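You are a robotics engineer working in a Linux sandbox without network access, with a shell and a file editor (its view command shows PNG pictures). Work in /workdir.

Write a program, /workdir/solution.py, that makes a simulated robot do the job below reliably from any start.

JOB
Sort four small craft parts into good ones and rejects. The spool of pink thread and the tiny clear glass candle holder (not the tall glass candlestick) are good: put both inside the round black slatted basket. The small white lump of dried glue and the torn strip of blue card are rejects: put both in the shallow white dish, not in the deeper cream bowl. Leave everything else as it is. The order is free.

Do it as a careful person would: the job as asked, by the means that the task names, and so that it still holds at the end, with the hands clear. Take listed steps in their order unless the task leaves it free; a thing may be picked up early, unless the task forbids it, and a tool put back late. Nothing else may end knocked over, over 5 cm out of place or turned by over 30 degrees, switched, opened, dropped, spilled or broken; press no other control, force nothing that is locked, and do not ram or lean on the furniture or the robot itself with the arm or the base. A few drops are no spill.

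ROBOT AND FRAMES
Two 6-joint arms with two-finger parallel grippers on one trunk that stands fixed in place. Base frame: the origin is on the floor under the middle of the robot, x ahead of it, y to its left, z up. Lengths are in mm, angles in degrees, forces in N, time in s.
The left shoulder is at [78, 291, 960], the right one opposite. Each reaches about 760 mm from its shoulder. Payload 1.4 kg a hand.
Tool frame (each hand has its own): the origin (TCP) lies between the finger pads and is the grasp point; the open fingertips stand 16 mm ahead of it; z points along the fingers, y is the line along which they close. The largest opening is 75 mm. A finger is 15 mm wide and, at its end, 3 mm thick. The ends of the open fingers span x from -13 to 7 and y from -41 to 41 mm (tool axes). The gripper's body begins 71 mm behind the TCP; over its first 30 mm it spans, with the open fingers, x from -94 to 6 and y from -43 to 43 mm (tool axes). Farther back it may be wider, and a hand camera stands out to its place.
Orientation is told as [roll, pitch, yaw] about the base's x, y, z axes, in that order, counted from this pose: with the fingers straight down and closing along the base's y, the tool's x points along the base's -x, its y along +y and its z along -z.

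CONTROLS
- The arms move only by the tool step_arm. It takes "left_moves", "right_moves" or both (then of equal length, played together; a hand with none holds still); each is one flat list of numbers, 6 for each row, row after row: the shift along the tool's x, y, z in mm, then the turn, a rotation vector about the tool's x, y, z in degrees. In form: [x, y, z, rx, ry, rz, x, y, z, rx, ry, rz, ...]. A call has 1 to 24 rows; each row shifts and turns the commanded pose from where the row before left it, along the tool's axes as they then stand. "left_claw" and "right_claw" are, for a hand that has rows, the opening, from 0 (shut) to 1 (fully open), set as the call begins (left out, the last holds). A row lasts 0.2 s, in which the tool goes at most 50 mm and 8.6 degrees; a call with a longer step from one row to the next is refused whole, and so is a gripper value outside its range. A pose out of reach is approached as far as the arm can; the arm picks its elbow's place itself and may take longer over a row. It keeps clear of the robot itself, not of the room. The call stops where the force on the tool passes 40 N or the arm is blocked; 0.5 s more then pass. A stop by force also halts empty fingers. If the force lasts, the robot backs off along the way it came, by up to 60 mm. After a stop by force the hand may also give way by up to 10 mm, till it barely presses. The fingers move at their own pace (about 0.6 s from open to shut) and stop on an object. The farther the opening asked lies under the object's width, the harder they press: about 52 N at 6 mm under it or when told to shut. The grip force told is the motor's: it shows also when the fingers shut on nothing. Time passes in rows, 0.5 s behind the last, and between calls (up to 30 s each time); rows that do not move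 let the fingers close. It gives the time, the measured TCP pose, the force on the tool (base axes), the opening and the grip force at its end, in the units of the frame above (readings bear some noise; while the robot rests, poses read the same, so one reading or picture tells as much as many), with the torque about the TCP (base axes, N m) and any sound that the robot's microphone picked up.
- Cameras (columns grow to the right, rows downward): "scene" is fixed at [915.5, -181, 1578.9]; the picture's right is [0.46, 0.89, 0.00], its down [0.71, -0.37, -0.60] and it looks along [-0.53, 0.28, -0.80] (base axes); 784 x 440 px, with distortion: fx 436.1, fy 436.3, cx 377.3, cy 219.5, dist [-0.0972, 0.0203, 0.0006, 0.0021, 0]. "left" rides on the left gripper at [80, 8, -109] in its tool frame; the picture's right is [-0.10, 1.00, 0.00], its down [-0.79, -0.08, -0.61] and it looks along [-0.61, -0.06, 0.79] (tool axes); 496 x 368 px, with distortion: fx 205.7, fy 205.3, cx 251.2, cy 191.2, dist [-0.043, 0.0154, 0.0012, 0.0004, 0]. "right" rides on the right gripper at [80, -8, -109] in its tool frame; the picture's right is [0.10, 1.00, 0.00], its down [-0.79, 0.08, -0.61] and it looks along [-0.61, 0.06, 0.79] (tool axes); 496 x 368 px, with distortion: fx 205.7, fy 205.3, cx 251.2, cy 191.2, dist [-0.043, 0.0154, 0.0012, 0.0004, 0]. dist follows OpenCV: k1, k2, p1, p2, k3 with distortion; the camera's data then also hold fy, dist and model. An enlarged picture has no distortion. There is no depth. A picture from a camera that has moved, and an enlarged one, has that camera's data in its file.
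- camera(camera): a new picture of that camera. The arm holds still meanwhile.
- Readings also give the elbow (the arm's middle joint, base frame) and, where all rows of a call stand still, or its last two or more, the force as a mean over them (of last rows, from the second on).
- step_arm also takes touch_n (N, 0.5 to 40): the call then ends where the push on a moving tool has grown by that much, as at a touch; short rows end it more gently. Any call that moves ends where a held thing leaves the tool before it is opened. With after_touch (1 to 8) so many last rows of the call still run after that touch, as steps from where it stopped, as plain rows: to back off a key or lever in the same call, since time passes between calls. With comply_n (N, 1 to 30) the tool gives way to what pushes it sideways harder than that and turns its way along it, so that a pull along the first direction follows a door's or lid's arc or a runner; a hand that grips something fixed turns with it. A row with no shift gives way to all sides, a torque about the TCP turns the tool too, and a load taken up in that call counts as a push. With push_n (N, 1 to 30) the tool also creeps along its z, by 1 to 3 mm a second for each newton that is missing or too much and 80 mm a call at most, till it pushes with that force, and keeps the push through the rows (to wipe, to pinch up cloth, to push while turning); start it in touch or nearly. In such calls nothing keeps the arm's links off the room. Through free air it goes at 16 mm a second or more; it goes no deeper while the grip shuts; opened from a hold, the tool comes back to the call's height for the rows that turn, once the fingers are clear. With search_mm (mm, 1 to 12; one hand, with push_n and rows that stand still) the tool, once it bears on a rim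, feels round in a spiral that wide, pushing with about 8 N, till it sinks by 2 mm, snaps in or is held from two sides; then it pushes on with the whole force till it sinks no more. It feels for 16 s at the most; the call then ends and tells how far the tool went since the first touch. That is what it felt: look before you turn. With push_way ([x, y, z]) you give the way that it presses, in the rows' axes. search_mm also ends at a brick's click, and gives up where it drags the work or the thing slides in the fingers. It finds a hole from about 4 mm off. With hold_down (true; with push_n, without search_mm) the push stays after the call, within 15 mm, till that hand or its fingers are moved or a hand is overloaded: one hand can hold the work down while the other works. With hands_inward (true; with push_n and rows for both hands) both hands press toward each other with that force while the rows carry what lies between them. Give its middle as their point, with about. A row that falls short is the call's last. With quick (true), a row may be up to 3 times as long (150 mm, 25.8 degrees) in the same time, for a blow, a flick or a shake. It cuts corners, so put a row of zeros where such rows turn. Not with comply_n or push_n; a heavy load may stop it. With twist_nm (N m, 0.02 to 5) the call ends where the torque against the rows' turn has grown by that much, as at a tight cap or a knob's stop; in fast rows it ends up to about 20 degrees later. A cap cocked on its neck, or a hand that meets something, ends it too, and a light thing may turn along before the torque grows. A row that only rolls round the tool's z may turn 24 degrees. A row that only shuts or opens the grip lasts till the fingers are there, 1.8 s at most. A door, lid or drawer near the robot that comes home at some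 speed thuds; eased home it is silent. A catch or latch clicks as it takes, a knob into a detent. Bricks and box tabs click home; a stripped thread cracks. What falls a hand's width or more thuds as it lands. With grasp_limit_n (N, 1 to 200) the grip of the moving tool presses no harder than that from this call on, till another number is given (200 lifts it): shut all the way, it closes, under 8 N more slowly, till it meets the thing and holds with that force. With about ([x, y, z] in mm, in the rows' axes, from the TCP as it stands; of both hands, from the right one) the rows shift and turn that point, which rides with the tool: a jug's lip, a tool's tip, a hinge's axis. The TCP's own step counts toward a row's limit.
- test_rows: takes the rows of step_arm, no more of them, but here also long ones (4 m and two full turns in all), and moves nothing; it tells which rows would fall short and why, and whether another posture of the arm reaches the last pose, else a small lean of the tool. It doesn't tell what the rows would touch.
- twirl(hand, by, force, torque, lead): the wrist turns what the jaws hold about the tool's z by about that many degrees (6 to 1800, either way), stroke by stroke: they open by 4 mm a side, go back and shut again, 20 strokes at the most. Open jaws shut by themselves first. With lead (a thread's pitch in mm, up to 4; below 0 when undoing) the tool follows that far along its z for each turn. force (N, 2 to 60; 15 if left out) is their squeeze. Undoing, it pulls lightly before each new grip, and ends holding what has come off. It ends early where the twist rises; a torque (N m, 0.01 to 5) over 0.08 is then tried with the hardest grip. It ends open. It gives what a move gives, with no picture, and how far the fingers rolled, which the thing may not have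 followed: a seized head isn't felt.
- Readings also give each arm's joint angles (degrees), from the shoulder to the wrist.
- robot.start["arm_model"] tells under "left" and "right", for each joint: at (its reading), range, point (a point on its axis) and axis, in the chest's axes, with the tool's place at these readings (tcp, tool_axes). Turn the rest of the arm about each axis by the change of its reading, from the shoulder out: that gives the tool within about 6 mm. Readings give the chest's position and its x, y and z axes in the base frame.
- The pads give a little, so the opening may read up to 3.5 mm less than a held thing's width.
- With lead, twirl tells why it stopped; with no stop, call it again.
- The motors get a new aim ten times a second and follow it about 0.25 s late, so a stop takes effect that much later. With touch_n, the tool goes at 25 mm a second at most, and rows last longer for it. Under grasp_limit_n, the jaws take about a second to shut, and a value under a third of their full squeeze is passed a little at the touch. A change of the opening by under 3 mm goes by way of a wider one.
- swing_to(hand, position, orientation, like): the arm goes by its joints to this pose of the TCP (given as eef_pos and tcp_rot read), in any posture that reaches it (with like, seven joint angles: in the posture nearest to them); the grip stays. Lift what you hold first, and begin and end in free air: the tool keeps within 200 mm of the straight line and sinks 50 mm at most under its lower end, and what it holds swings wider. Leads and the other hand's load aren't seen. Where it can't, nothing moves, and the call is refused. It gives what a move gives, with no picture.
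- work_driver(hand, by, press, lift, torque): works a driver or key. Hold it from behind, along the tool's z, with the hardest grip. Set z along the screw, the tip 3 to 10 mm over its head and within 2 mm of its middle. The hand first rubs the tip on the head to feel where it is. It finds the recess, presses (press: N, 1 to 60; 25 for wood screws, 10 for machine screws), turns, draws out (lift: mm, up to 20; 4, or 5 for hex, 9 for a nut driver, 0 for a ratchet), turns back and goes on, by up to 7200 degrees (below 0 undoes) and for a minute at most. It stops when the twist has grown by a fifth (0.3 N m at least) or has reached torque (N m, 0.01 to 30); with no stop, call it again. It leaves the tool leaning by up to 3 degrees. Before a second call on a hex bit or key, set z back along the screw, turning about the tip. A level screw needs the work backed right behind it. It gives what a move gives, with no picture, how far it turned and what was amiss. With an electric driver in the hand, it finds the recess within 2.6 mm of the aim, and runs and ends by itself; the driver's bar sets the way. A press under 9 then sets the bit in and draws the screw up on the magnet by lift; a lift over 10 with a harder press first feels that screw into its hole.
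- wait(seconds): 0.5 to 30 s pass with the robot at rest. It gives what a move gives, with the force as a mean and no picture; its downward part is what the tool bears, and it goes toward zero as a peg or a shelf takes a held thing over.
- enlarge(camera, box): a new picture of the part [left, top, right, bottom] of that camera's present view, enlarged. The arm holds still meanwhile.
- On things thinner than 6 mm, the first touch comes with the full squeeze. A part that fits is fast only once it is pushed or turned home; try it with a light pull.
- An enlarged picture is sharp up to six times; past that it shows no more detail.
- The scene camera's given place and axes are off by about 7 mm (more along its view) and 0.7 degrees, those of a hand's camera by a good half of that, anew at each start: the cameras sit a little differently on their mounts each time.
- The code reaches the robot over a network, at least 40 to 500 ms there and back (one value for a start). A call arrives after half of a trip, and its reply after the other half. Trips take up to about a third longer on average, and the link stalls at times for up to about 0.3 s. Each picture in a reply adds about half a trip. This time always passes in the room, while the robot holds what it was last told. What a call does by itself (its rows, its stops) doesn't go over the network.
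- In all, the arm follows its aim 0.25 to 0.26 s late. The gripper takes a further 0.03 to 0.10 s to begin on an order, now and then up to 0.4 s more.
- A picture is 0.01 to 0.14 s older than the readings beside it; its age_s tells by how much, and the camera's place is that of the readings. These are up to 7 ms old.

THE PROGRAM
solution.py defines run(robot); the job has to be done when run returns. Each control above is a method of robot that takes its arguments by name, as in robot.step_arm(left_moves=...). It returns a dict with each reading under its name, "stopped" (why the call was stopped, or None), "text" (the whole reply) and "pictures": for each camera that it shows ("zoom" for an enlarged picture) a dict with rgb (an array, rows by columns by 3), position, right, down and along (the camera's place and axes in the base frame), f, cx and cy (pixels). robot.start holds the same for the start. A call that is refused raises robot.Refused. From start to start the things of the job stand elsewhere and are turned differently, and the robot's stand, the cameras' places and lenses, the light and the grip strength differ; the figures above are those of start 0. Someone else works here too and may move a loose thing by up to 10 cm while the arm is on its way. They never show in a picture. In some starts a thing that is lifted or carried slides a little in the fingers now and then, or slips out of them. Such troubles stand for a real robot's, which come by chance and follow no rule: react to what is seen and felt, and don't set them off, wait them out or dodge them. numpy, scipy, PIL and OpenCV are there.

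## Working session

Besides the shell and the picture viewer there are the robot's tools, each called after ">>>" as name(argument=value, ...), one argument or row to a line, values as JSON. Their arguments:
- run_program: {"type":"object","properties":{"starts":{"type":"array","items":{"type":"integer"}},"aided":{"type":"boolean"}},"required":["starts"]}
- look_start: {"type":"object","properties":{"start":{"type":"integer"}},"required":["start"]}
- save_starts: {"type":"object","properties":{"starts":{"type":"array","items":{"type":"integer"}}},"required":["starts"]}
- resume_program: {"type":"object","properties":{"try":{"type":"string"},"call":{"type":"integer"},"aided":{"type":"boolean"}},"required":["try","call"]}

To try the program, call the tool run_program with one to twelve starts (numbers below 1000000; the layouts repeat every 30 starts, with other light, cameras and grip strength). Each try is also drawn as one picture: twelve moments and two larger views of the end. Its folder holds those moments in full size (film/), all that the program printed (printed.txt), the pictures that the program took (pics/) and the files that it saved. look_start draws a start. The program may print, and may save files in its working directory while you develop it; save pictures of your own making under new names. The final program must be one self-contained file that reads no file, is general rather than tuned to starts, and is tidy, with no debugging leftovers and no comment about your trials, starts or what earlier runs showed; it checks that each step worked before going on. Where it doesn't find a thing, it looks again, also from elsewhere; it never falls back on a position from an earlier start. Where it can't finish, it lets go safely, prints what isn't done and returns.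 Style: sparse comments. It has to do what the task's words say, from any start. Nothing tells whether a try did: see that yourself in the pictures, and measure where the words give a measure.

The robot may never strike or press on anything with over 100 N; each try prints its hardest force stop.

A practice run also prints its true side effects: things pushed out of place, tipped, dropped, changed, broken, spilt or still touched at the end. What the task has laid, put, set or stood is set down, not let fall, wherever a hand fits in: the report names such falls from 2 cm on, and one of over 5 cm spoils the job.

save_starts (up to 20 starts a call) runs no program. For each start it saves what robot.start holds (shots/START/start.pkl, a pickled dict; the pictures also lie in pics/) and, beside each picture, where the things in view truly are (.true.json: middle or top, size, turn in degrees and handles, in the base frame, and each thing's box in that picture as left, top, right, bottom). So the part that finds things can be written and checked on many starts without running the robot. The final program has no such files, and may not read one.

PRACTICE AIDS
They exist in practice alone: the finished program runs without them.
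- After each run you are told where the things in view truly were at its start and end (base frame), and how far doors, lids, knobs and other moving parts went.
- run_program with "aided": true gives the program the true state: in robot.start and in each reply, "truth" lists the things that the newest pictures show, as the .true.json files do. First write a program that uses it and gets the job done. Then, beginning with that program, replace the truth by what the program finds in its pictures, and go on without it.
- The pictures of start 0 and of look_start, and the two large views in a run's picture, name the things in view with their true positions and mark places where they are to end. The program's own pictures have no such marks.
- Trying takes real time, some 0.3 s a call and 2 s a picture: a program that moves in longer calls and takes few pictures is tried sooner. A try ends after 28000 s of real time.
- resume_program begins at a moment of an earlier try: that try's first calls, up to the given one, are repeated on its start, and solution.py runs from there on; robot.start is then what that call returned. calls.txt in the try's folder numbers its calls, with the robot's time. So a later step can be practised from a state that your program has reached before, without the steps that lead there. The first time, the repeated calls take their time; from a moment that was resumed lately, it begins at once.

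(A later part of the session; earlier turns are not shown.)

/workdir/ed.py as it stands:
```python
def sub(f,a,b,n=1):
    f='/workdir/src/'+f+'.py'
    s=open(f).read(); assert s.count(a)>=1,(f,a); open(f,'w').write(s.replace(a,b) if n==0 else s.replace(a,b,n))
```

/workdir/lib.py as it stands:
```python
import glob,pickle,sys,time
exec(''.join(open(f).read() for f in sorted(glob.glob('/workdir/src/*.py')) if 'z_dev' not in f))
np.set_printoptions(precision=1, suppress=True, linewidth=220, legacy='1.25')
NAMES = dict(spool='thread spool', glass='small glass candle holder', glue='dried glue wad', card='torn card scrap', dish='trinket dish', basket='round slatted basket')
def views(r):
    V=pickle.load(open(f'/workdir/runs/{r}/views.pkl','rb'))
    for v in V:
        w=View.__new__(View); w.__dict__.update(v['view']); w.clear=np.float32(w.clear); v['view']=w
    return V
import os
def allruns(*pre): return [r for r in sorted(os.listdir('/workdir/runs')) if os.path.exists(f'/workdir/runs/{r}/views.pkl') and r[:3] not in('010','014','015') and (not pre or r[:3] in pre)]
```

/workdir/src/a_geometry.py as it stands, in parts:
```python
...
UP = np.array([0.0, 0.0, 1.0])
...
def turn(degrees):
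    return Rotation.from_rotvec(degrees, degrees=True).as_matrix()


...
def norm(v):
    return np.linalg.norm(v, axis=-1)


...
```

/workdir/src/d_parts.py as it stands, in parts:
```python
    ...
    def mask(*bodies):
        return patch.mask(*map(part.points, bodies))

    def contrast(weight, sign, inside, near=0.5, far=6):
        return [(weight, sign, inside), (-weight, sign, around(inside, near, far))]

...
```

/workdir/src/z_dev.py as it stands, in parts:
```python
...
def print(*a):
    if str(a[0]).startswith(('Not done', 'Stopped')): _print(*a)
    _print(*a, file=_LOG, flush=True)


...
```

View /workdir/o.png

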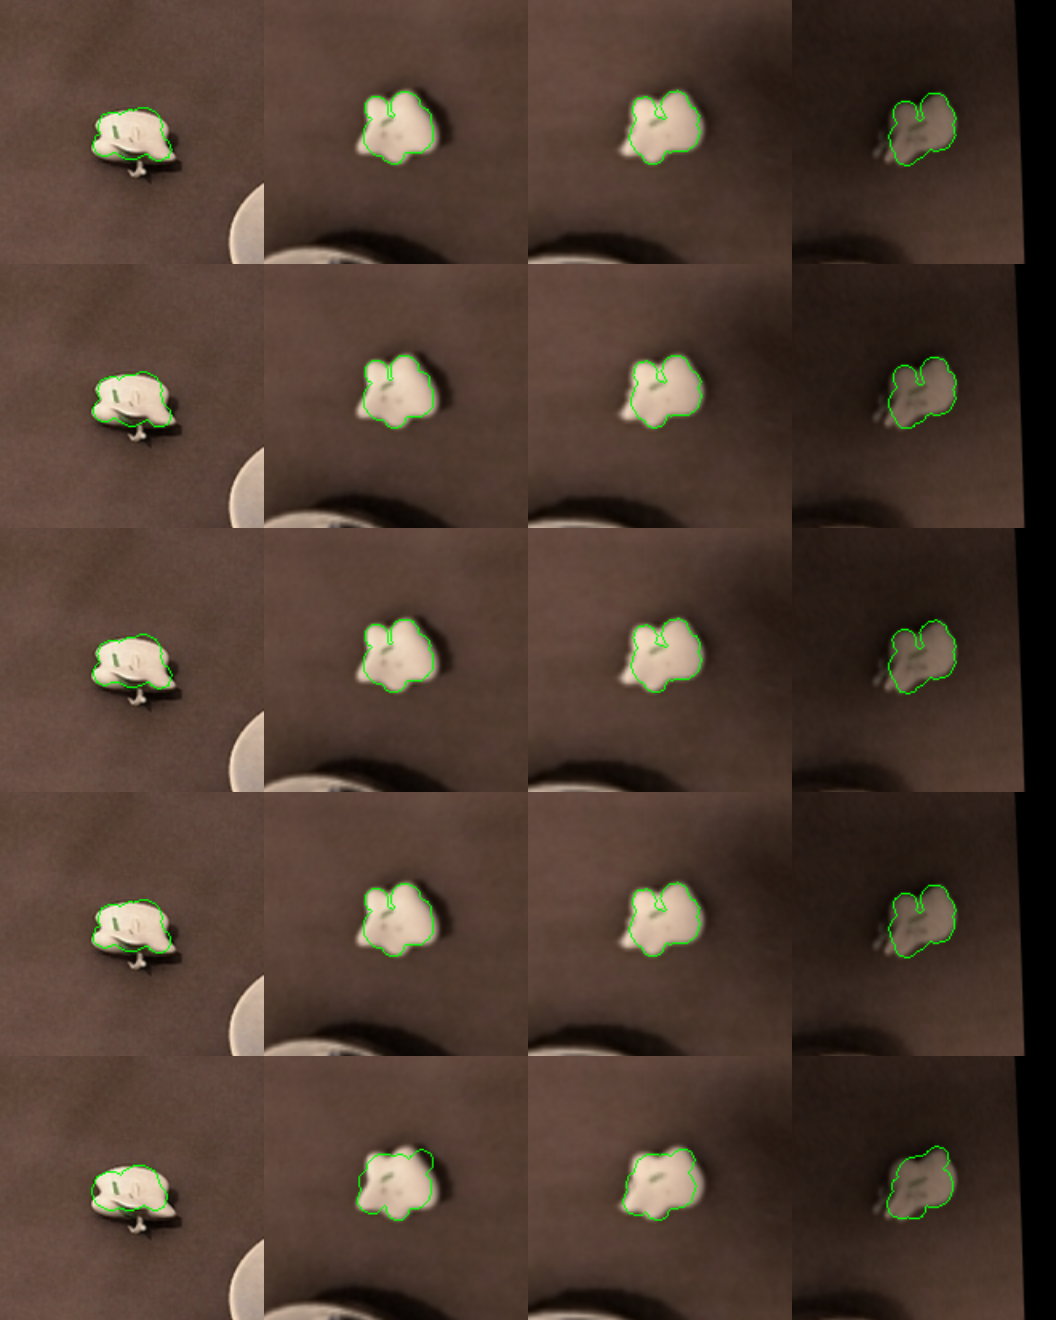

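```bash
cd /workdir && cat > t2.py <<'E'
from lib import *
for v in views('024_start204'):
    t=v['truth'].get(NAMES['glue'])
    if v['call'] in (5,6,7,197,201,203): print(v['call'],v['tag'],t)
E
python3 t2.py | cut -c1-420 | sort -u | head; grep -n "" runs/024_start204/dev.txt | sed -n '/PICK glue/,$p' | head -60 | cut -c1-200
```

```text
197 sight {'name': 'dried glue wad', 'centre': [508.0, 59.0, 756.0], 'size': [34.0, 40.0, 20.0], 'yaw': 88.0, 'tilt': 152, 'foot_top_z': [735.0, 777.0]}
201 hand {'name': 'dried glue wad', 'centre': [508.0, 59.0, 756.0], 'size': [34.0, 40.0, 20.0], 'yaw': 88.0, 'tilt': 152, 'foot_top_z': [735.0, 777.0]}
203 hand {'name': 'dried glue wad', 'centre': [508.0, 59.0, 756.0], 'size': [34.0, 40.0, 20.0], 'yaw': 88.0, 'tilt': 152, 'foot_top_z': [735.0, 777.0]}
7 hand {'name': 'dried glue wad', 'centre': [428.0, 150.0, 756.0], 'size': [34.0, 40.0, 20.0], 'yaw': -149.0, 'tilt': 19, 'foot_top_z': [738.0, 774.0]}
120:PICK glue 289.4 glue 0.94 at [393. 162.] yaw 320 err [-9.9  6.6] eyaw -1
121:  plan tilt 23 yaw 39 roll 55 gap 64 r 569 skew -30
122:  look #159 [] twist [ 0.7 -2.1 -1.7] shift [-11.9   3.1   6.7] mounts 6
123:  spot glue 0.85 at [391. 168.] yaw 320 err [-11.2  12.4] eyaw -1 (close 0.85)
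124:  plan tilt 28 yaw 37 roll 55 gap 64 r 573 skew -30
125:  look #163 [] twist [ 0.7 -2.1 -1.7] shift [-11.9   3.1   6.7] mounts 6
126:  spot glue 0.95 at [389. 169.] yaw 320 err [-13.6  14.2] eyaw -1 (close 0.95)
127:  plan tilt 28 yaw 36 roll 55 gap 64 r 573 skew -30
128:  landed  #168 tips 7.0 cmd [ -3.9  -0.1 -24.9] F [ 1.3 -1.1  6. ] gap 65.0 0.2 obj(tool) [22.4 -6.7  6.9] z 756.0 tilt 19
129:  landed  #175 tips 7.3 cmd [ 0.5  0.5 -9. ] F [-8.8 -5.7  1.6] gap 64.8 0.0 obj(tool) [14.3 -4.  15.8] z 756.0 tilt 19
130:  down    #176 tips 7.7 cmd [-1.3 -1.7 -8.8] F [0.2 0.4 1.5] gap 48.2 0.1 obj(tool) [15.2 -1.3 14.3] z 756.0 tilt 19
131:  shut    #177 tips 7.8 cmd [-0.7 -1.5 -8.1] F [-4.  -3.7  0.9] gap 34.2 13.6 obj(tool) [15.7 -4.9 13.3] z 756.0 tilt 21
132:  picked  #179 tips 44.7 cmd [ 3.5  4.4 13.5] F [-0.7  1.  -2.8] gap 34.2 13.6 obj(tool) [15.4 -5.1 14. ] z 792.0 tilt 22
133:  fall 21 [-23.1  -5.3   0.3   1.2  17. ]
134:  STOP call 180 stopped in row 11 (right hand): the held thing left the tool; the commanded pose is now the measured one
135:  ! putback #181 tips 68.7 cmd [-1.   0.1 -1.6] F [-7.5 -6.  -1.1] gap 9.8 0.0 obj(tool) [99.  -4.2 22.1] z 756.0 tilt 152
136:    steer #183 miss [ 4.2  3.3 17.7] z 61 cmd [ -5.4  -0.8 -10.3] F [-0.3  0.7  2. ] room 113.0
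137:    steer #184 miss [-1.1 -1.  -4. ] z 61 cmd [-4.3  0.2 -6.3] F [-0.3 -0.7  0.4] room 109.7
138:    steer #185 miss [1.1 1.3 2.6] z 44 cmd [-5.4 -1.1 -8.9] F [-0.6 -0.1  1.8] room 102.3
139:    steer #186 miss [0.8 1.1 2.1] z 27 cmd [ -6.2  -2.2 -11. ] F [0.3 0.4 1.7] room 93.2
140:    steer #187 miss [-0.4 -1.1 -2.3] z 27 cmd [-5.8 -1.1 -8.7] F [8.3 5.8 1.3] room 92.1
141:! not inside glue none
142:SURVEY ['glue']
143:OVER [381.1 158.6 750. ]
144:  look #201 ['dish'] twist [ 0.7 -2.6 -0.9] shift [-8.   4.8  6.7] mounts 7
145:OVER [518.6  21.1 750. ]
146:  look #203 ['basket', 'dish'] twist [-0.7 -3.2 -1.3] shift [-6.7  7.4  6.8] mounts 8
147:OVER [ 600.8 -155.2  750. ]
148:  look #205 ['basket', 'dish'] twist [-1.7 -3.2 -1.8] shift [-4.8  5.6  7.7] mounts 9
149:OVER [ 744.6 -154.6  750. ]
150:  look #207 ['basket'] twist [-0.3 -3.  -1.6] shift [-6.6  5.3  7.4] mounts 10
151:OVER [657.5  44.9 750. ]
152:  look #209 ['basket', 'dish'] twist [ 0.  -2.7 -1.8] shift [-7.   5.   5.8] mounts 11
153:  inside glass glass 1.00 at [ 763. -107.] yaw 0 err [-3.1 -1.4]
154:  inside spool spool 0.87 at [ 745. -144.] yaw 0 err [ 2.  -2.1]
155:  inside card card 0.89 at [585. 119.] yaw 26 err [-8.7  5.4] eyaw 0
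156:SURVEY ['glue']
157:OVER [381.1 158.6 750. ]
158:  look #221 ['dish'] twist [ 0.7 -2.6 -1.1] shift [-6.2  6.1  5.8] mounts 12
159:OVER [518.6  21.1 750. ]
160:  look #223 ['basket', 'dish'] twist [-0.7 -3.2 -1.5] shift [-6.   8.3  6.1] mounts 13
161:OVER [ 600.8 -155.2  750. ]
162:  look #225 ['basket', 'dish'] twist [-1.8 -3.2 -1.9] shift [-4.9  6.6  7.3] mounts 14
163:OVER [ 744.6 -154.6  750. ]
164:  look #227 ['basket'] twist [-0.3 -3.1 -1.8] shift [-6.7  6.   7.1] mounts 15
165:OVER [657.5  44.9 750. ]
166:  look #229 ['basket', 'dish'] twist [-0.  -2.8 -1.9] shift [-7.4  5.4  5.8] mounts 16
167:  inside glass glass 1.00 at [ 764. -107.] yaw 0 err [-2.9 -1.4]
168:  inside spool spool 0.88 at [ 745. -144.] yaw 0 err [ 2.2 -2.2]
169:  inside card card 0.88 at [586. 120.] yaw 26 err [-7.8  5.6] eyaw 0
170:SURVEY ['glue']
171:OVER [381.1 158.6 750. ]
172:  look #241 ['dish'] twist [ 0.6 -2.6 -1. ] shift [-6.3  6.5  5.7] mounts 17
173:OVER [518.6  21.1 750. ]
174:  look #243 ['basket', 'dish'] twist [-0.7 -3.3 -1.6] shift [-6.4  8.1  6. ] mounts 18
175:OVER [ 600.8 -155.2  750. ]
176:  look #245 ['basket', 'dish'] twist [-1.7 -3.2 -1.8] shift [-5.4  6.5  6.9] mounts 19
177:OVER [ 744.6 -154.6  750. ]
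178:  look #247 ['basket'] twist [-0.4 -3.1 -1.7] shift [-6.7  6.2  7.3] mounts 20
179:OVER [657.5  44.9 750. ]
```

```bash
cd /workdir && python3 - <<'E'
from ed import sub
sub('d_parts','''whole = mask(*(lobe * [1, -1, -1] + 14 * UP for lobe in lobes))
            terms = contrast(0.9, "pale", whole)''','''whole = mask(*(lobe @ OVERTURNED + 12 * UP for lobe in lobes))
            terms = contrast(1, "pale", whole)''')
sub('a_geometry','''(2, -4, 18.5)]])
''','''(2, -4, 18.5)]])
OVERTURNED = np.diag([1, -1, -1]) @ turn([0, 15, 0])
''')
E
python3 -c "
from lib import *
print(OVERTURNED.T.round(2)); print(Rotation.from_euler('ZYX',[0,-15,180],degrees=True).as_matrix().round(2))"; time python3 t_flip.py
```

```text
[[ 1.   0.   0.3]
 [ 0.  -1.   0. ]
 [ 0.3  0.  -1. ]]
[[ 1.  -0.   0.3]
 [-0.  -1.  -0. ]
 [ 0.3  0.  -1. ]]
upright 163 flip-up [ 0.18  0.16  0.09  0.06  0.02  0.02  0.01 -0.01 -0.01 -0.01 -0.02 -0.02 -0.02 -0.02 -0.02 -0.02 -0.03 -0.03 -0.03 -0.03]
flipped 0.58 0.78 sight 197 340 [-7.  2.]
flipped 0.59 0.82 hand 205 330 [-4. -3.]
flipped 0.60 0.78 sight 217 340 [-7.  2.]
flipped 0.58 0.82 hand 225 330 [-4. -3.]
flipped 0.60 0.78 sight 237 340 [-7.  2.]
flipped 0.58 0.84 hand 245 330 [-4. -2.]
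false 0.45 0.72 sight 024_start228 3 thread spool
false 0.45 0.72 sight 023_start228 3 thread spool
false 0.47 0.72 sight 022_start22 5 ?
false 0.47 0.72 sight 022_start22 5 ?
false 0.44 0.70 sight 024_start228 4 thread spool
false 0.44 0.70 sight 023_start228 4 thread spool
false 0.44 0.70 sight 024_start228 5 thread spool
false 0.44 0.70 sight 023_start228 5 thread spool
false 0.45 0.70 sight 024_start250 314 eraser
false 0.43 0.70 sight 024_start228 2 thread spool
false 0.43 0.70 sight 023_start228 2 thread spool
false 0.45 0.70 sight 024_start250 215 eraser
false 0.48 0.69 sight 022_start15 4 ?
false 0.48 0.69 sight 022_start15 105 ?
false upright [0.72 0.67 0.67 0.67 0.67 0.67 0.58 0.57 0.57 0.56]
real	2m46.371s
user	5m10.158s
sys	0m6.364s
```

```bash
cd /workdir && grep -n "" runs/024_start250/dev.txt | sed -n '/PICK card/,$p' | grep -v "steer" | head -120 | cut -c1-190
```

```text
58:PICK card 133.4 card 0.74 at [488. -66.] yaw 154 err [-0.5 -1.1] eyaw -2
59:  plan tilt 13 yaw -21 roll -55 gap 42 r 487 skew 0
60:  look #77 ['basket'] twist [ 1.  -2.8 -2.6] shift [-1.4  2.9  6.4] mounts 4
61:  spot card 0.88 at [492. -68.] yaw 156 err [ 3.2 -2.4] eyaw 0 (close 0.88)
62:  plan tilt 14 yaw -20 roll -53 gap 42 r 490 skew 0
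63:  MOVED torn card scrap [501.0, -74.0, 759.0] [554.0, -83.0, 759.0] call 80
64:  look #81 ['basket'] twist [ 0.9 -3.4 -2.5] shift [-1.8  3.3  5.1] mounts 4
65:  sight card 0.78 at [544. -78.] yaw 156 err [ 2.6 -4. ] eyaw 2
66:  sight card 0.73 at [546. -78.] yaw 153 err [ 3.9 -3.6] eyaw -1
67:  spot card 0.78 at [544. -78.] yaw 156 err [ 2.6 -4. ] eyaw 2 (close 0.50)
68:  plan tilt 38 yaw -18 roll -44 gap 32 r 532 skew 6
69:  look #84 ['basket'] twist [ 1.7 -3.5 -2.4] shift [-3.8  2.7  8. ] mounts 4
70:  spot card 0.82 at [548. -77.] yaw 153 err [ 5.8 -2.4] eyaw -1 (close 0.82)
71:  plan tilt 46 yaw -4 roll -25 gap 32 r 536 skew 30
72:  look #87 ['basket'] twist [ 2.  -3.3 -2.5] shift [-4.9  1.8  8.9] mounts 4
73:  spot card 0.85 at [546. -76.] yaw 154 err [ 3.8 -1.8] eyaw 0 (close 0.85)
74:  plan tilt 46 yaw -9 roll -29 gap 32 r 534 skew 24
75:  look #91 ['basket'] twist [ 2.2 -3.1 -3.2] shift [-4.9  0.   9.5] mounts 4
76:  spot card 0.83 at [542. -75.] yaw 154 err [-0.1 -0.7] eyaw 0 (close 0.83)
77:  plan tilt 46 yaw -9 roll -30 gap 32 r 531 skew 24
78:  landed  #95 tips 1.4 cmd [ -2.6  -1.6 -10.9] F [-1.1 -0.3  3.2] gap 33.0 0.0 obj(tool) [ 4.5 -2.1 14.1] z 759.0 tilt 0
79:  down    #96 tips 0.9 cmd [-2.5 -0.4 -9. ] F [-4.6 -1.3  3.6] gap 23.1 0.1 obj(tool) [ 3.1  1.5 14.1] z 759.0 tilt 0
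80:  shut    #97 tips 2.8 cmd [-4.3 -1.1 -9.6] F [-1.7 -1.   2.9] gap 13.7 5.9 obj(tool) [ 5.4  3.5 13.6] z 759.0 tilt 4
81:  STOP call 98 stopped in row 6 (right hand): the held thing left the tool; the commanded pose is now the measured one
82:  ! failed #102 tips 49.1 cmd [ 7.1  3.1 16.3] F [ 0.8  0.2 -1.2] gap 75.0 0.0 obj(tool) [36.9 -0.1 58.7] z 759.0 tilt 0
83:! not inside card none
84:SURVEY ['card']
85:  sight card 0.79 at [547. -65.] yaw -3 err [ 1.1 -1.4] eyaw -2
86:  sight card 0.79 at [547. -65.] yaw -3 err [ 1.  -1.4] eyaw -2
87:  sight card 0.76 at [547. -65.] yaw -3 err [ 1.2 -1.8] eyaw -2
88:  sight card 0.77 at [547. -65.] yaw -3 err [ 1.1 -1.8] eyaw -2
89:PICK card 187.8 card 0.79 at [547. -65.] yaw -3 err [ 1.1 -1.4] eyaw -2
90:  plan tilt 45 yaw -3 roll 3 gap 42 r 540 skew 30
91:  look #113 ['basket', 'dish'] twist [ 1.8 -2.9 -1.3] shift [-4.1 -1.1  9.4] mounts 5
92:  spot card 0.73 at [548. -65.] yaw 0 err [ 1.7 -2. ] eyaw 1 (close 0.73)
93:  plan tilt 50 yaw -19 roll 9 gap 42 r 541 skew 24
94:  look #116 ['basket', 'dish'] twist [ 2.6 -3.2 -1. ] shift [-5.7 -0.   9.4] mounts 6
95:  spot card 0.72 at [549. -65.] yaw 0 err [ 3.2 -1.5] eyaw 1 (close 0.72)
96:  plan tilt 51 yaw -13 roll 14 gap 42 r 542 skew 30
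97:  look #120 ['basket', 'dish'] twist [ 2.5 -2.8 -0.5] shift [-6.1  0.7  9.9] mounts 6
98:  spot card 0.66 at [548. -66.] yaw 0 err [ 2.  -2.3] eyaw 1 (close 0.66)
99:  plan tilt 50 yaw -19 roll 9 gap 42 r 541 skew 24
100:  landed  #126 tips 1.9 cmd [ 2.6  1.9 -7.3] F [-5.2 -2.7  5.4] gap 42.0 0.0 obj(tool) [ 9.3  6.1 11.4] z 759.0 tilt 0
101:  down    #127 tips 2.0 cmd [ 3.2  2.  -4.3] F [-4.6 -3.3  4.4] gap 23.5 0.1 obj(tool) [ 6.7  4.9 10.2] z 759.0 tilt 0
102:  NUDGE round slatted basket [2. 3. 0.] yaw -1.0 tilt 0 call 128
103:  MOVED torn card scrap [558.0, -72.0, 759.0] [563.0, -79.0, 759.0] call 128
104:  STOP call 128 stopped in row 3 (right hand): the force on the tool passed its limit at 40 N (the readings are from after the stop); the commanded pose is now the measured one
105:  shut    #128 tips 16.4 cmd [0. 0. 0.] F [ 3.7  2.2 -2.1] gap 0.0 24.5 obj(tool) [21.5  0.8 10.9] z 759.0 tilt 0
106:  MOVED torn card scrap [563.0, -79.0, 759.0] [565.0, -83.0, 759.0] call 129
107:  ! failed #131 tips 44.2 cmd [ 6.7  4.  17.7] F [-0.7 -0.6 -2.6] gap 75.0 0.0 obj(tool) [46.7 11.5 44.3] z 759.0 tilt 0
108:! not inside card none
109:SURVEY ['card']
110:  sight card 0.87 at [553. -76.] yaw 7 err [ 0.6 -1.2] eyaw -3
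111:  sight card 0.87 at [553. -76.] yaw 7 err [ 0.2 -1.5] eyaw -3
112:  sight card 0.87 at [554. -76.] yaw 7 err [ 1.4 -1.7] eyaw -3
113:  sight card 0.87 at [554. -76.] yaw 10 err [ 1.4 -1.6] eyaw 0
114:PICK card 235.8 card 0.87 at [554. -76.] yaw 10 err [ 1.4 -1.6] eyaw 0
115:  plan tilt 44 yaw 8 roll 8 gap 42 r 542 skew 24
116:  look #142 ['basket', 'dish'] twist [ 1.6 -2.7 -1. ] shift [-2.7 -2.7  9.4] mounts 7
117:  spot card 0.74 at [556. -77.] yaw 10 err [ 3.2 -3.3] eyaw 0 (close 0.74)
118:  plan tilt 44 yaw 8 roll 8 gap 42 r 543 skew 24
119:  look #146 ['basket', 'dish'] twist [ 1.5 -2.3 -0.9] shift [-1.6 -1.9  9.1] mounts 7
120:  spot card 0.62 at [557. -76.] yaw 13 err [ 4.5 -2.2] eyaw 3 (close 0.62)
121:  plan tilt 43 yaw 10 roll 11 gap 42 r 544 skew 23
122:  landed  #152 tips 1.7 cmd [ 3.9 -2.1 -9. ] F [-6.1 -2.3  6. ] gap 42.0 0.1 obj(tool) [3.6 4.5 9.1] z 759.0 tilt 0
123:  down    #153 tips 1.4 cmd [ 1.2 -2.  -8.7] F [-4.7 -2.5  4.6] gap 23.7 0.0 obj(tool) [4.9 6.3 7.3] z 759.0 tilt 0
124:  NUDGE round slatted basket [1. 1. 0.] yaw 0.0 tilt 0 call 154
125:  shut    #154 tips 4.2 cmd [ -3.7  -3.5 -11.4] F [-3.9 -1.9  3.5] gap 14.5 4.2 obj(tool) [8.7 7.1 7.2] z 759.0 tilt 0
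126:  STOP call 155 stopped in row 12 (right hand): the held thing left the tool; the commanded pose is now the measured one
127:  ! failed #159 tips 78.3 cmd [ 3.2  1.4 10.3] F [-0.3  0.  -2.4] gap 75.0 0.0 obj(tool) [61.   5.1 60.1] z 759.0 tilt 0
128:! not inside card none
129:PICK glue 283.6 glue 1.01 at [308.  60.] yaw 250 err [-4.6  3. ] eyaw -4
130:  plan tilt 19 yaw 5 roll 14 gap 64 r 436 skew 0
131:  look #167 ['dish'] twist [ 1.4 -1.  -0.2] shift [-3.6 -1.2  7.4] mounts 8
132:  spot glue 0.92 at [314.  54.] yaw 257 err [ 0.6 -2.5] eyaw 3 (close 0.92)
133:  plan tilt 19 yaw 4 roll 12 gap 64 r 435 skew -10
134:  look #171 [] twist [ 1.4 -1.  -0.2] shift [-3.6 -1.2  7.4] mounts 8
135:  spot glue 0.96 at [317.  54.] yaw 254 err [ 3.5 -2.3] eyaw 0 (close 0.96)
136:  plan tilt 19 yaw 3 roll 9 gap 64 r 437 skew -10
137:  landed  #176 tips 5.6 cmd [ -0.3  -5.6 -18. ] F [-0.6 -0.5  8.4] gap 63.2 0.0 obj(tool) [ 2.8  4.3 17.2] z 756.0 tilt 19
138:  landed  #183 tips 5.6 cmd [  0.3  -3.9 -11.5] F [-2.6 -1.5  5.4] gap 63.2 0.1 obj(tool) [ 1.3  5.9 18. ] z 756.0 tilt 19
139:  down    #184 tips 5.4 cmd [ -1.1  -5.1 -11.1] F [-1.7 -0.9  4. ] gap 48.3 0.0 obj(tool) [ 2.9  6.5 17. ] z 756.0 tilt 19
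140:  shut    #185 tips 5.5 cmd [ -0.5  -5.7 -11.2] F [0.2 0.8 4.9] gap 34.4 15.5 obj(tool) [ 2.8  4.8 17.2] z 756.0 tilt 19
141:  picked  #187 tips 47.5 cmd [2.7 3.  7.9] F [ 0.2 -0.3 -3. ] gap 34.4 15.2 obj(tool) [ 2.6  4.9 17.3] z 798.0 tilt 17
142:  fall 3 [  7.9   9.7 -49.7  21.5   0. ]
143:  look #189 ['basket', 'dish'] twist [ 2.  -2.2 -1.5] shift [-9.7  5.   3.4] mounts 8
144:  fall 3 [  6.8  11.5 -51.7  22.2   0. ]
151:  lowered #198 tips 7.0 cmd [ -2.8  -4.9 -11.9] F [ -9.9 -10.5   2.7] gap 34.2 14.9 obj(tool) [-0.2 -0.8 12.6] z 770.0 tilt 41
152:  MOVED dried glue wad [513.0, 164.0, 770.0] [513.0, 165.0, 764.0] call 199
153:  inside glue glue 1.00 at [500. 178.] yaw 0 err [-0.6  4.7] eyaw -6
154:  inside spool spool 0.86 at [619. -22.] yaw 0 err [ 3.3 -1. ]
155:! not inside glass none
156:  inside glue glue 1.00 at [500. 178.] yaw 0 err [-0.5  4.7] eyaw -6
157:SURVEY ['glass']
158:SURVEY ['card']
159:  sight card 0.87 at [553. -79.] yaw 27 err [ 1.  -1.3] eyaw -2
160:  sight card 0.86 at [553. -79.] yaw 27 err [ 1.2 -1.1] eyaw -2
161:  sight card 0.87 at [553. -79.] yaw 27 err [ 1.5 -1.3] eyaw -2
162:  sight card 0.87 at [553. -79.] yaw 27 err [ 1.2 -1.5] eyaw -2
163:PICK card 356.4 card 0.87 at [553. -79.] yaw 27 err [ 1.  -1.3] eyaw -2
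164:  plan tilt 44 yaw 7 roll 7 gap 42 r 539 skew 6
165:  look #219 ['basket', 'dish'] twist [ 1.9 -2.9 -1.5] shift [-4.2 -0.3  8.4] mounts 9
166:  spot card 0.73 at [554. -78.] yaw 30 err [ 2.3 -1. ] eyaw 1 (close 0.73)
167:  plan tilt 44 yaw 10 roll 10 gap 42 r 541 skew 6
168:  look #223 ['basket', 'dish'] twist [ 1.4 -2.6 -1.6] shift [-3.9 -1.4  9.4] mounts 9
169:  spot card 0.50 at [553. -78.] yaw 30 err [ 1.8 -0.7] eyaw 1 (close 0.50)
170:  plan tilt 44 yaw 10 roll 10 gap 42 r 540 skew 6
171:  landed  #227 tips 2.1 cmd [ -6.   -0.2 -12.9] F [-1.9 -0.5  3.5] gap 42.0 0.1 obj(tool) [ 3.2  2.  10.1] z 759.0 tilt 0
172:  down    #228 tips 2.2 cmd [ -6.5  -0.7 -12.9] F [-3.3 -0.7  3.5] gap 23.5 0.1 obj(tool) [3.8 1.8 9.6] z 759.0 tilt 0
173:  shut    #229 tips 2.2 cmd [ -6.9  -1.4 -12.9] F [-0.6 -0.5  3.6] gap 17.2 4.6 obj(tool) [4.3 1.5 9.1] z 759.0 tilt 2
174:  picked  #231 tips 39.9 cmd [ 4.8  2.  12.1] F [-1.2 -0.5 -2. ] gap 17.2 5.2 obj(tool) [5.4 2.2 9.1] z 796.0 tilt 2
175:  fall 10 [ -2.1 -15.1   1.   -0.5   0. ]
176:  NUDGE round slatted basket [1. 2. 0.] yaw -1.0 tilt 0 call 232
177:  STOP call 232 stopped in row 3 (right hand): the held thing left the tool; the commanded pose is now the measured one
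178:  ! putback #233 tips 88.3 cmd [1.2 1.5 2.4] F [-0.8  0.2  1.5] gap 0.0 0.1 obj(tool) [71.4  5.5 63.6] z 759.0 tilt 0
179:! not inside card none
180:SURVEY ['card']
181:  sight card 0.85 at [543. -80.] yaw 70 err [ 1.7 -0.5] eyaw -1
182:  sight card 0.85 at [543. -78.] yaw 70 err [1.9 0.6] eyaw -1
183:  sight card 0.85 at [543. -79.] yaw 70 err [2.1 0. ] eyaw -1
```

```bash
cd /workdir && for r in runs/02[234]_start*; do awk -v r=$(basename $r) '/^PICK/{k=$2} k=="card" && /shut|picked|failed|putback|STOP/{print r, $0}' $r/dev.txt; done | sed -E 's/cmd \[[^]]*\] F \[[^]]*\]//' | cut -c1-150
```

```text
022_start11   shut    #83 tips 1.7  gap 17.5 1.8 obj(tool) [ 0.9  1.5 10.5] z 759.0 tilt 1
022_start11   picked  #85 tips 40.2  gap 17.3 2.1 obj(tool) [ 2.3  0.8 11.6] z 796.0 tilt 1
022_start15   shut    #91 tips 1.9  gap 19.3 2.5 obj(tool) [1.  2.1 9.9] z 759.0 tilt 0
022_start15   ! failed #96 tips 98.3  gap 75.0 0.0 obj(tool) [ 17.9   8.8 105.7] z 759.0 tilt 0
022_start15   shut    #123 tips 3.7  gap 16.5 6.0 obj(tool) [-1.   0.7 11.1] z 760.0 tilt 9
022_start15   picked  #125 tips 45.3  gap 16.5 5.6 obj(tool) [ 1.1  0.9 11.6] z 801.0 tilt 8
022_start16   shut    #82 tips 1.7  gap 16.2 6.5 obj(tool) [-2.1 -5.7 10.3] z 759.0 tilt 0
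022_start16   picked  #84 tips 44.5  gap 16.2 6.3 obj(tool) [-1.4 -6.5 11. ] z 801.0 tilt 2
022_start2   shut    #84 tips 0.8  gap 16.6 7.8 obj(tool) [-2.6  2.1  9.5] z 759.0 tilt 5
022_start2   picked  #86 tips 43.2  gap 16.6 8.1 obj(tool) [-1.6  2.9  9.8] z 801.0 tilt 6
022_start22   shut    #91 tips 1.7  gap 15.4 2.7 obj(tool) [-1.1 -0.5 10.8] z 759.0 tilt 0
022_start22   picked  #93 tips 55.4  gap 15.4 3.6 obj(tool) [-0.4 -1.1 11.4] z 812.0 tilt 1
022_start29   shut    #88 tips 0.2  gap 16.9 5.5 obj(tool) [0.7 2.7 8.9] z 759.0 tilt 1
022_start29   picked  #90 tips 37.7  gap 16.9 5.8 obj(tool) [1.4 2.8 9.4] z 796.0 tilt 2
023_start2   shut    #123 tips 0.8  gap 17.1 3.2 obj(tool) [-0.8  2.   9.1] z 759.0 tilt 0
023_start2   picked  #125 tips 44.9  gap 17.1 2.9 obj(tool) [ 0.   1.7 10.2] z 802.0 tilt 1
023_start2   STOP call 126 stopped in row 13 (right hand): the held thing left the tool; the commanded pose is now the measured one
023_start2   ! putback #127 tips 66.3  gap 0.0 46.2 obj(tool) [10.3  0.2 73.7] z 759.0 tilt 0
023_start2   shut    #154 tips -0.3  gap 16.5 6.3 obj(tool) [ 1.7 -0.3  7.6] z 759.0 tilt 0
023_start2   picked  #156 tips 43.0  gap 16.3 3.9 obj(tool) [3.3 1.  9.6] z 800.0 tilt 0
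023_start2   STOP call 157 stopped in row 24 (right hand): the held thing left the tool; the commanded pose is now the measured one
023_start2   STOP call 158 stopped in row 1 (right hand): the held thing left the tool; the commanded pose is now the measured one
023_start2   ! putback #158 tips 66.9  gap 0.0 0.1 obj(tool) [ 0.   2.2 65.5] z 771.0 tilt 7
023_start201   shut    #87 tips 1.2  gap 15.8 4.8 obj(tool) [-0.4  3.   9.5] z 759.0 tilt 0
023_start201   STOP call 88 stopped in row 11 (right hand): the held thing left the tool; the commanded pose is now the measured one
023_start201   ! failed #92 tips 73.9  gap 75.0 0.0 obj(tool) [ 9.6 -1.  81.7] z 759.0 tilt 0
023_start201   shut    #114 tips -1.3  gap 17.3 3.1 obj(tool) [-1.   1.6  8.5] z 759.0 tilt 1
023_start201   picked  #116 tips 39.5  gap 17.3 3.0 obj(tool) [-1.1  3.   9.3] z 799.0 tilt 0
023_start204   shut    #104 tips 1.7  gap 16.8 6.6 obj(tool) [2.6 0.2 9. ] z 760.0 tilt 7
023_start204   picked  #106 tips 42.5  gap 16.8 6.8 obj(tool) [ 4.  -0.3  9.1] z 800.0 tilt 7
023_start207   shut    #171 tips -2.2  gap 16.3 5.8 obj(tool) [-1.4 -1.8  7.1] z 759.0 tilt 5
023_start207   picked  #173 tips 40.5  gap 16.5 6.1 obj(tool) [-1.2 -1.8  8.1] z 801.0 tilt 4
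023_start218   shut    #86 tips 0.8  gap 17.3 2.2 obj(tool) [ 0.4 -2.   9.8] z 759.0 tilt 1
023_start218   picked  #88 tips 39.4  gap 17.3 2.4 obj(tool) [ 0.5 -1.4 11.3] z 796.0 tilt 1
023_start223   shut    #91 tips -0.2  gap 16.6 4.3 obj(tool) [ 2.3 -1.3  7.5] z 759.0 tilt 0
023_start223   picked  #93 tips 42.6  gap 16.6 4.2 obj(tool) [ 3.  -1.7  9.2] z 800.0 tilt 0
023_start223   STOP call 102 stopped in row 1 (right hand): the held thing left the tool; the commanded pose is now the measured one
023_start223   ! putback #103 tips 50.0  gap 0.0 43.3 obj(tool) [ 8.  15.2 51.5] z 769.0 tilt 14
023_start228   shut    #89 tips 0.4  gap 16.0 5.9 obj(tool) [-1.1 -4.3  9.1] z 759.0 tilt 0
023_start228   picked  #91 tips 44.8  gap 16.0 4.6 obj(tool) [-0.8 -3.8 10.2] z 802.0 tilt 1
023_start235   shut    #87 tips 3.0  gap 15.9 7.1 obj(tool) [ 1.9 -1.3 12.1] z 759.0 tilt 0
023_start235   picked  #89 tips 43.0  gap 15.0 1.5 obj(tool) [ 4.4 -0.4 14. ] z 796.0 tilt 0
023_start235   STOP call 93 stopped in row 2 (right hand): the held thing left the tool; the commanded pose is now the measured one
023_start235   ! putback #94 tips 103.0  gap 0.0 11.4 obj(tool) [65.1  8.2 76.9] z 769.0 tilt 3
024_start204   ! failed #89 tips 98.1  gap 75.0 0.0 obj(tool) [ -5.8  -1.  127.3] z 759.0 tilt 0
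024_start204   shut    #110 tips 6.5  gap 11.5 1.5 obj(tool) [ 7.7  4.1 11.5] z 759.0 tilt 0
024_start204   picked  #112 tips 41.1  gap 7.4 3.4 obj(tool) [12.9  5.4 14.3] z 788.0 tilt 1
024_start204   STOP call 113 stopped in row 9 (right hand): the held thing left the tool; the commanded pose is now the measured one
024_start204   ! putback #114 tips 73.3  gap 0.0 1.3 obj(tool) [ 69.8 -55.6  40.2] z 759.0 tilt 0
024_start204   shut    #138 tips 2.1  gap 16.3 7.2 obj(tool) [ 1.7  3.9 11.5] z 759.0 tilt 5
024_start204   picked  #140 tips 35.9  gap 16.2 7.1 obj(tool) [ 3.5  4.1 10.9] z 792.0 tilt 6
024_start223   shut    #94 tips -0.3  gap 16.6 5.8 obj(tool) [ 1.7 -1.4  7.6] z 759.0 tilt 0
024_start223   picked  #96 tips 42.8  gap 15.9 2.5 obj(tool) [ 2.3 -2.2  9.4] z 800.0 tilt 1
024_start223   STOP call 103 stopped in row 3 (right hand): the held thing left the tool; the commanded pose is now the measured one
024_start223   STOP call 104 stopped in row 2 (right hand): the held thing left the tool; the commanded pose is now the measured one
024_start223   ! putback #104 tips 31.6  gap 0.7 0.0 obj(tool) [ 7.6 -5.  28.7] z 769.0 tilt 5
024_start228   shut    #89 tips 2.8  gap 16.8 5.1 obj(tool) [ 2.6 -4.5 10.6] z 759.0 tilt 0
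024_start228   picked  #91 tips 46.6  gap 16.8 4.5 obj(tool) [ 1.7 -4.2 11.6] z 802.0 tilt 1
024_start241   shut    #102 tips -1.8  gap 16.9 4.1 obj(tool) [3.3 1.2 5.8] z 759.0 tilt 4
024_start241   picked  #104 tips 40.9  gap 16.9 4.5 obj(tool) [4.9 0.8 7.2] z 800.0 tilt 4
024_start246   shut    #89 tips -1.1  gap 17.4 3.3 obj(tool) [-2.   0.2  7.3] z 759.0 tilt 2
024_start246   picked  #91 tips 40.7  gap 17.4 2.5 obj(tool) [-0.6  0.6  8. ] z 800.0 tilt 3
024_start250   shut    #97 tips 2.8  gap 13.7 5.9 obj(tool) [ 5.4  3.5 13.6] z 759.0 tilt 4
024_start250   STOP call 98 stopped in row 6 (right hand): the held thing left the tool; the commanded pose is now the measured one
024_start250   ! failed #102 tips 49.1  gap 75.0 0.0 obj(tool) [36.9 -0.1 58.7] z 759.0 tilt 0
024_start250   STOP call 128 stopped in row 3 (right hand): the force on the tool passed its limit at 40 N (the readings are from after the stop); the
024_start250   shut    #128 tips 16.4  gap 0.0 24.5 obj(tool) [21.5  0.8 10.9] z 759.0 tilt 0
024_start250   ! failed #131 tips 44.2  gap 75.0 0.0 obj(tool) [46.7 11.5 44.3] z 759.0 tilt 0
024_start250   shut    #154 tips 4.2  gap 14.5 4.2 obj(tool) [8.7 7.1 7.2] z 759.0 tilt 0
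024_start250   STOP call 155 stopped in row 12 (right hand): the held thing left the tool; the commanded pose is now the measured one
024_start250   ! failed #159 tips 78.3  gap 75.0 0.0 obj(tool) [61.   5.1 60.1] z 759.0 tilt 0
024_start250   shut    #229 tips 2.2  gap 17.2 4.6 obj(tool) [4.3 1.5 9.1] z 759.0 tilt 2
024_start250   picked  #231 tips 39.9  gap 17.2 5.2 obj(tool) [5.4 2.2 9.1] z 796.0 tilt 2
024_start250   STOP call 232 stopped in row 3 (right hand): the held thing left the tool; the commanded pose is now the measured one
024_start250   ! putback #233 tips 88.3  gap 0.0 0.1 obj(tool) [71.4  5.5 63.6] z 759.0 tilt 0
024_start250   shut    #258 tips 3.0  gap 15.1 1.9 obj(tool) [ 3.4  2.8 11.3] z 759.0 tilt 0
024_start250   STOP call 259 stopped in row 10 (right hand): the held thing left the tool; the commanded pose is now the measured one
024_start250   ! failed #263 tips 73.4  gap 74.8 0.2 obj(tool) [54.  -1.3 60.7] z 759.0 tilt 0
024_start250   shut    #289 tips 3.4  gap 17.4 5.2 obj(tool) [ 4.3  2.6 11. ] z 759.0 tilt 3
024_start250   picked  #291 tips 43.1  gap 17.2 3.2 obj(tool) [ 5.2  2.9 12.5] z 797.0 tilt 4
024_start254   shut    #88 tips 1.3  gap 16.6 6.6 obj(tool) [ 2.8 -0.6  9.1] z 759.0 tilt 3
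024_start254   picked  #90 tips 41.6  gap 16.6 6.0 obj(tool) [4.4 1.  9.2] z 799.0 tilt 4
024_start265   shut    #99 tips 9.8  gap 10.8 3.9 obj(tool) [ 4.4 -0.8 18.7] z 759.0 tilt 0
024_start265   picked  #101 tips 47.5  gap 10.8 4.9 obj(tool) [ 6.2 -0.6 19.4] z 795.0 tilt 0
```

```bash
cd /workdir && ls runs | tr '\n' ' '; echo; ls runs/023_start235; cat runs/023_start235/printed.txt | head -30; grep -il "buckl" -r runs --include=*.txt | head -20; ls *.py *.md *.txt 2>/dev/null
```

```text
003_start0 004_start0 005_start4 006_start4 007_start1 007_start3 007_start6 008_start0 008_start4 009_start0 009_start4 010_start19 011_start2 011_start22 011_start5 011_start9 012_start10 012_start15 012_start16 012_start24 012_start27 012_start29 012_start3 012_start8 013_start0 013_start24 013_start3 013_start8 014_start0 015_start0 016_start0 016_start9 017_start15 017_start19 017_start24 017_start27 017_start3 017_start5 018_start0 018_start15 018_start19 018_start24 018_start27 019_start0 019_start24 019_start27 022_start11 022_start15 022_start16 022_start2 022_start22 022_start29 023_start2 023_start201 023_start204 023_start207 023_start218 023_start223 023_start228 023_start235 024_start204 024_start223 024_start228 024_start241 024_start246 024_start250 024_start254 024_start265 
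calls.txt
dev.txt
film
film.png
pics
printed.txt
solution.py
views.pkl
a1.py
brief.py
build.py
calib.py
common.py
crops.py
dev.py
downpics.py
e.py
ed.py
endpics.py
exp_card.py
exp_wad.py
fing.py
fitwad.py
lay.py
lay2.py
lib.py
mont.py
prof.py
show.py
solution.py
summ.py
t.py
t2.py
t_bare.py
t_cont.py
t_find.py
t_fit.py
t_flip.py
t_in.py
t_part.py
t_plan.py
t_reg.py
t_reg0.py
t_shape.py
v1.py
v2.py
v3.py
v4.py
v5.py
v6.py
v7.py
v8.py
```

```bash
cd /workdir && cat exp_card.py | head -80; for r in runs/01[4-6]_*; do echo == $r; head -c 1500 $r/printed.txt; done
```

```text
def _trial(self, force, target, tilt, tag=''):
    arm = self.arm; t = TRUTH[NAMES['card']]
    if t['centre'][2] < 700 or t['tilt'] > 20: return False
    part = self.things['card'] = Thing('card', t['centre'] + offset(), t['yaw'])
    p, R, gap = plan_grasp(arm, part, self.obstacles(part), self.things['dish'])
    if tilt is not None:
        R2 = attitude(bearing(R[:, 1]) - 90, tilt); p2 = part.at + 5 * UP - 11 * R2[:, 2]
        p2[2] = TABLE + 1 - carried(np.zeros(3), R2, finger_points(gap, 1))[:, 2].min()
        if arm.reaches(p2, R2): p, R = p2, R2
    self.travel(*arm.above(p, R, 50))
    if not hasattr(self, 'n') or self.n % 4 == 0: self.look()
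    self.n = getattr(self, 'n', 0) + 1
    arm.grip(gap); arm.descend(p, R, (25, 12, 1)); arm.land()
    def rel():
        q, Q = arm.pose(); t = TRUTH[NAMES['card']]
        return '%.1f/%.1f/z%.0f/t%d' % (arm.gap, arm.state['right_grip_force'], (t['centre'] + offset() - q) @ Q[:, 2], t['tilt'])
    Fz = arm.state['right_wrist_force'][2]; lean = np.degrees(np.arcsin(arm.pose()[1][2, 1]))
    arm.grip(target, 8, grasp_limit_n=force); out = [rel()]
    arm.ease(21); out.append(rel())
    src = arm.pose()
    for i in range(3):
        c = arm.commanded(); arm.move(c[0] + 12 * UP, c[1], pace=4); out.append(rel())
    arm.move(*arm.above(*src, 40)); c = arm.commanded()
    ok = arm.gap > 4 and arm.move(c[0], turn(18 * level(bearing(c[0] - arm.base) - 90)) @ c[1]) and arm.move(*c)
    arm.step([arm.aim] * 15); out.append(rel())
    ok = TRUTH[NAMES['card']]['centre'][2] > 768
    print('T f%g to%d tilt%d lean%.1f Fz%.1f' % (force, target, np.degrees(np.arccos(-R[2, 2])), lean, Fz), 'OK  ' if ok else 'LOST', *out)
    if ok: arm.descend(*src, (18, 1))
    arm.grip(42, 3); arm.move(*arm.above(*arm.pose(), 50))
    return True


def _work(self):
    self.survey([])
    Arm(self.robot, "left").park()
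    self.search('dish')
    middle = np.mean([self.things[kind].at for kind in WALLS], axis=0)
    self.look_over(middle - 60 * level(bearing(middle - self.arm.base)))
    self.kind = 'card'
    for k in ('glass', 'spool', 'glue'): self.things[k] = Thing(k, TRUTH[NAMES[k]]['centre'] + offset())
    for cfg in CFGS:
        if not _trial(self, *cfg): break
    self.sorted = set(GOALS)
Job.work = _work
CFGS = [(2, 0, None), (3, 0, None), (5, 15, None), (5, 0, None), (9, 15, None), (9, 0, None)] * 3
== runs/014_start0
== runs/015_start0
== runs/016_start0
== runs/016_start9
```

```bash
cd /workdir && for r in runs/01[4-6]_*; do echo == $r; grep "^T " $r/dev.txt | cut -c1-220; done; tail -5 runs/023_start235/calls.txt
```

```text
== runs/014_start0
T r 489 tilt 3 rel 129 z 5.7 6.0 F 4.5 [-0.9 -2.  16.4] [-1.9  0.1 16. ] turn 0 gap 39.1 39.1 up 780.0 19 OK
T r 494 tilt 20 rel 24 z 27.4 27.7 F -1.1 [ 9.1  2.5 38.4] [11.1  1.7 39.8] turn 0 gap 0.2 0.2 up 756.0 19 FAIL
== runs/015_start0
== runs/016_start0
== runs/016_start9
136 263.0 s step_arm
137 263.3 s camera
138 264.0 s enlarge
139 264.5 s enlarge
140 266.3 s step_arm
```

```bash
cd /workdir && ls -la runs/ | head -8; ls -d runs/02[01]* 2>/dev/null; cat > t2.py <<'E'
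from lib import *
T=[]
for r in allruns('023','024'):
    for v in views(r):
        t=v['truth'].get(NAMES['card'])
        if v['tag']=='close' and v['args']==('card',) and t:
            w=v['view']; c=t['centre']+v['offset']
            if norm(w.position-c)>190: continue
            T.append(cv2.resize(w.rgb[...,::-1],(372,276))); break
print(t)
T=T[:12]
cv2.imwrite('o.png',np.vstack([np.hstack(T[i:i+4]) for i in range(0,len(T)//4*4,4)]))
E
python3 t2.py
```

```text
total 280
drwxr-xr-x 70 agent agent 4096 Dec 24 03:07 .
drwxr-xr-x  9 agent agent 4096 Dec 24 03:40 ..
drwxr-xr-x  4 agent agent 4096 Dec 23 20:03 003_start0
drwxr-xr-x  4 agent agent 4096 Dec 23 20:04 004_start0
drwxr-xr-x  4 agent agent 4096 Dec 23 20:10 005_start4
drwxr-xr-x  4 agent agent 4096 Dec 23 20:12 006_start4
drwxr-xr-x  4 agent agent 4096 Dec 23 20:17 007_start1
{'name': 'torn card scrap', 'centre': [574.0, 3.0, 759.0], 'size': [69.0, 18.0, 18.0], 'yaw': -136.0, 'tilt': 0, 'foot_top_z': [750.0, 767.0]}
```

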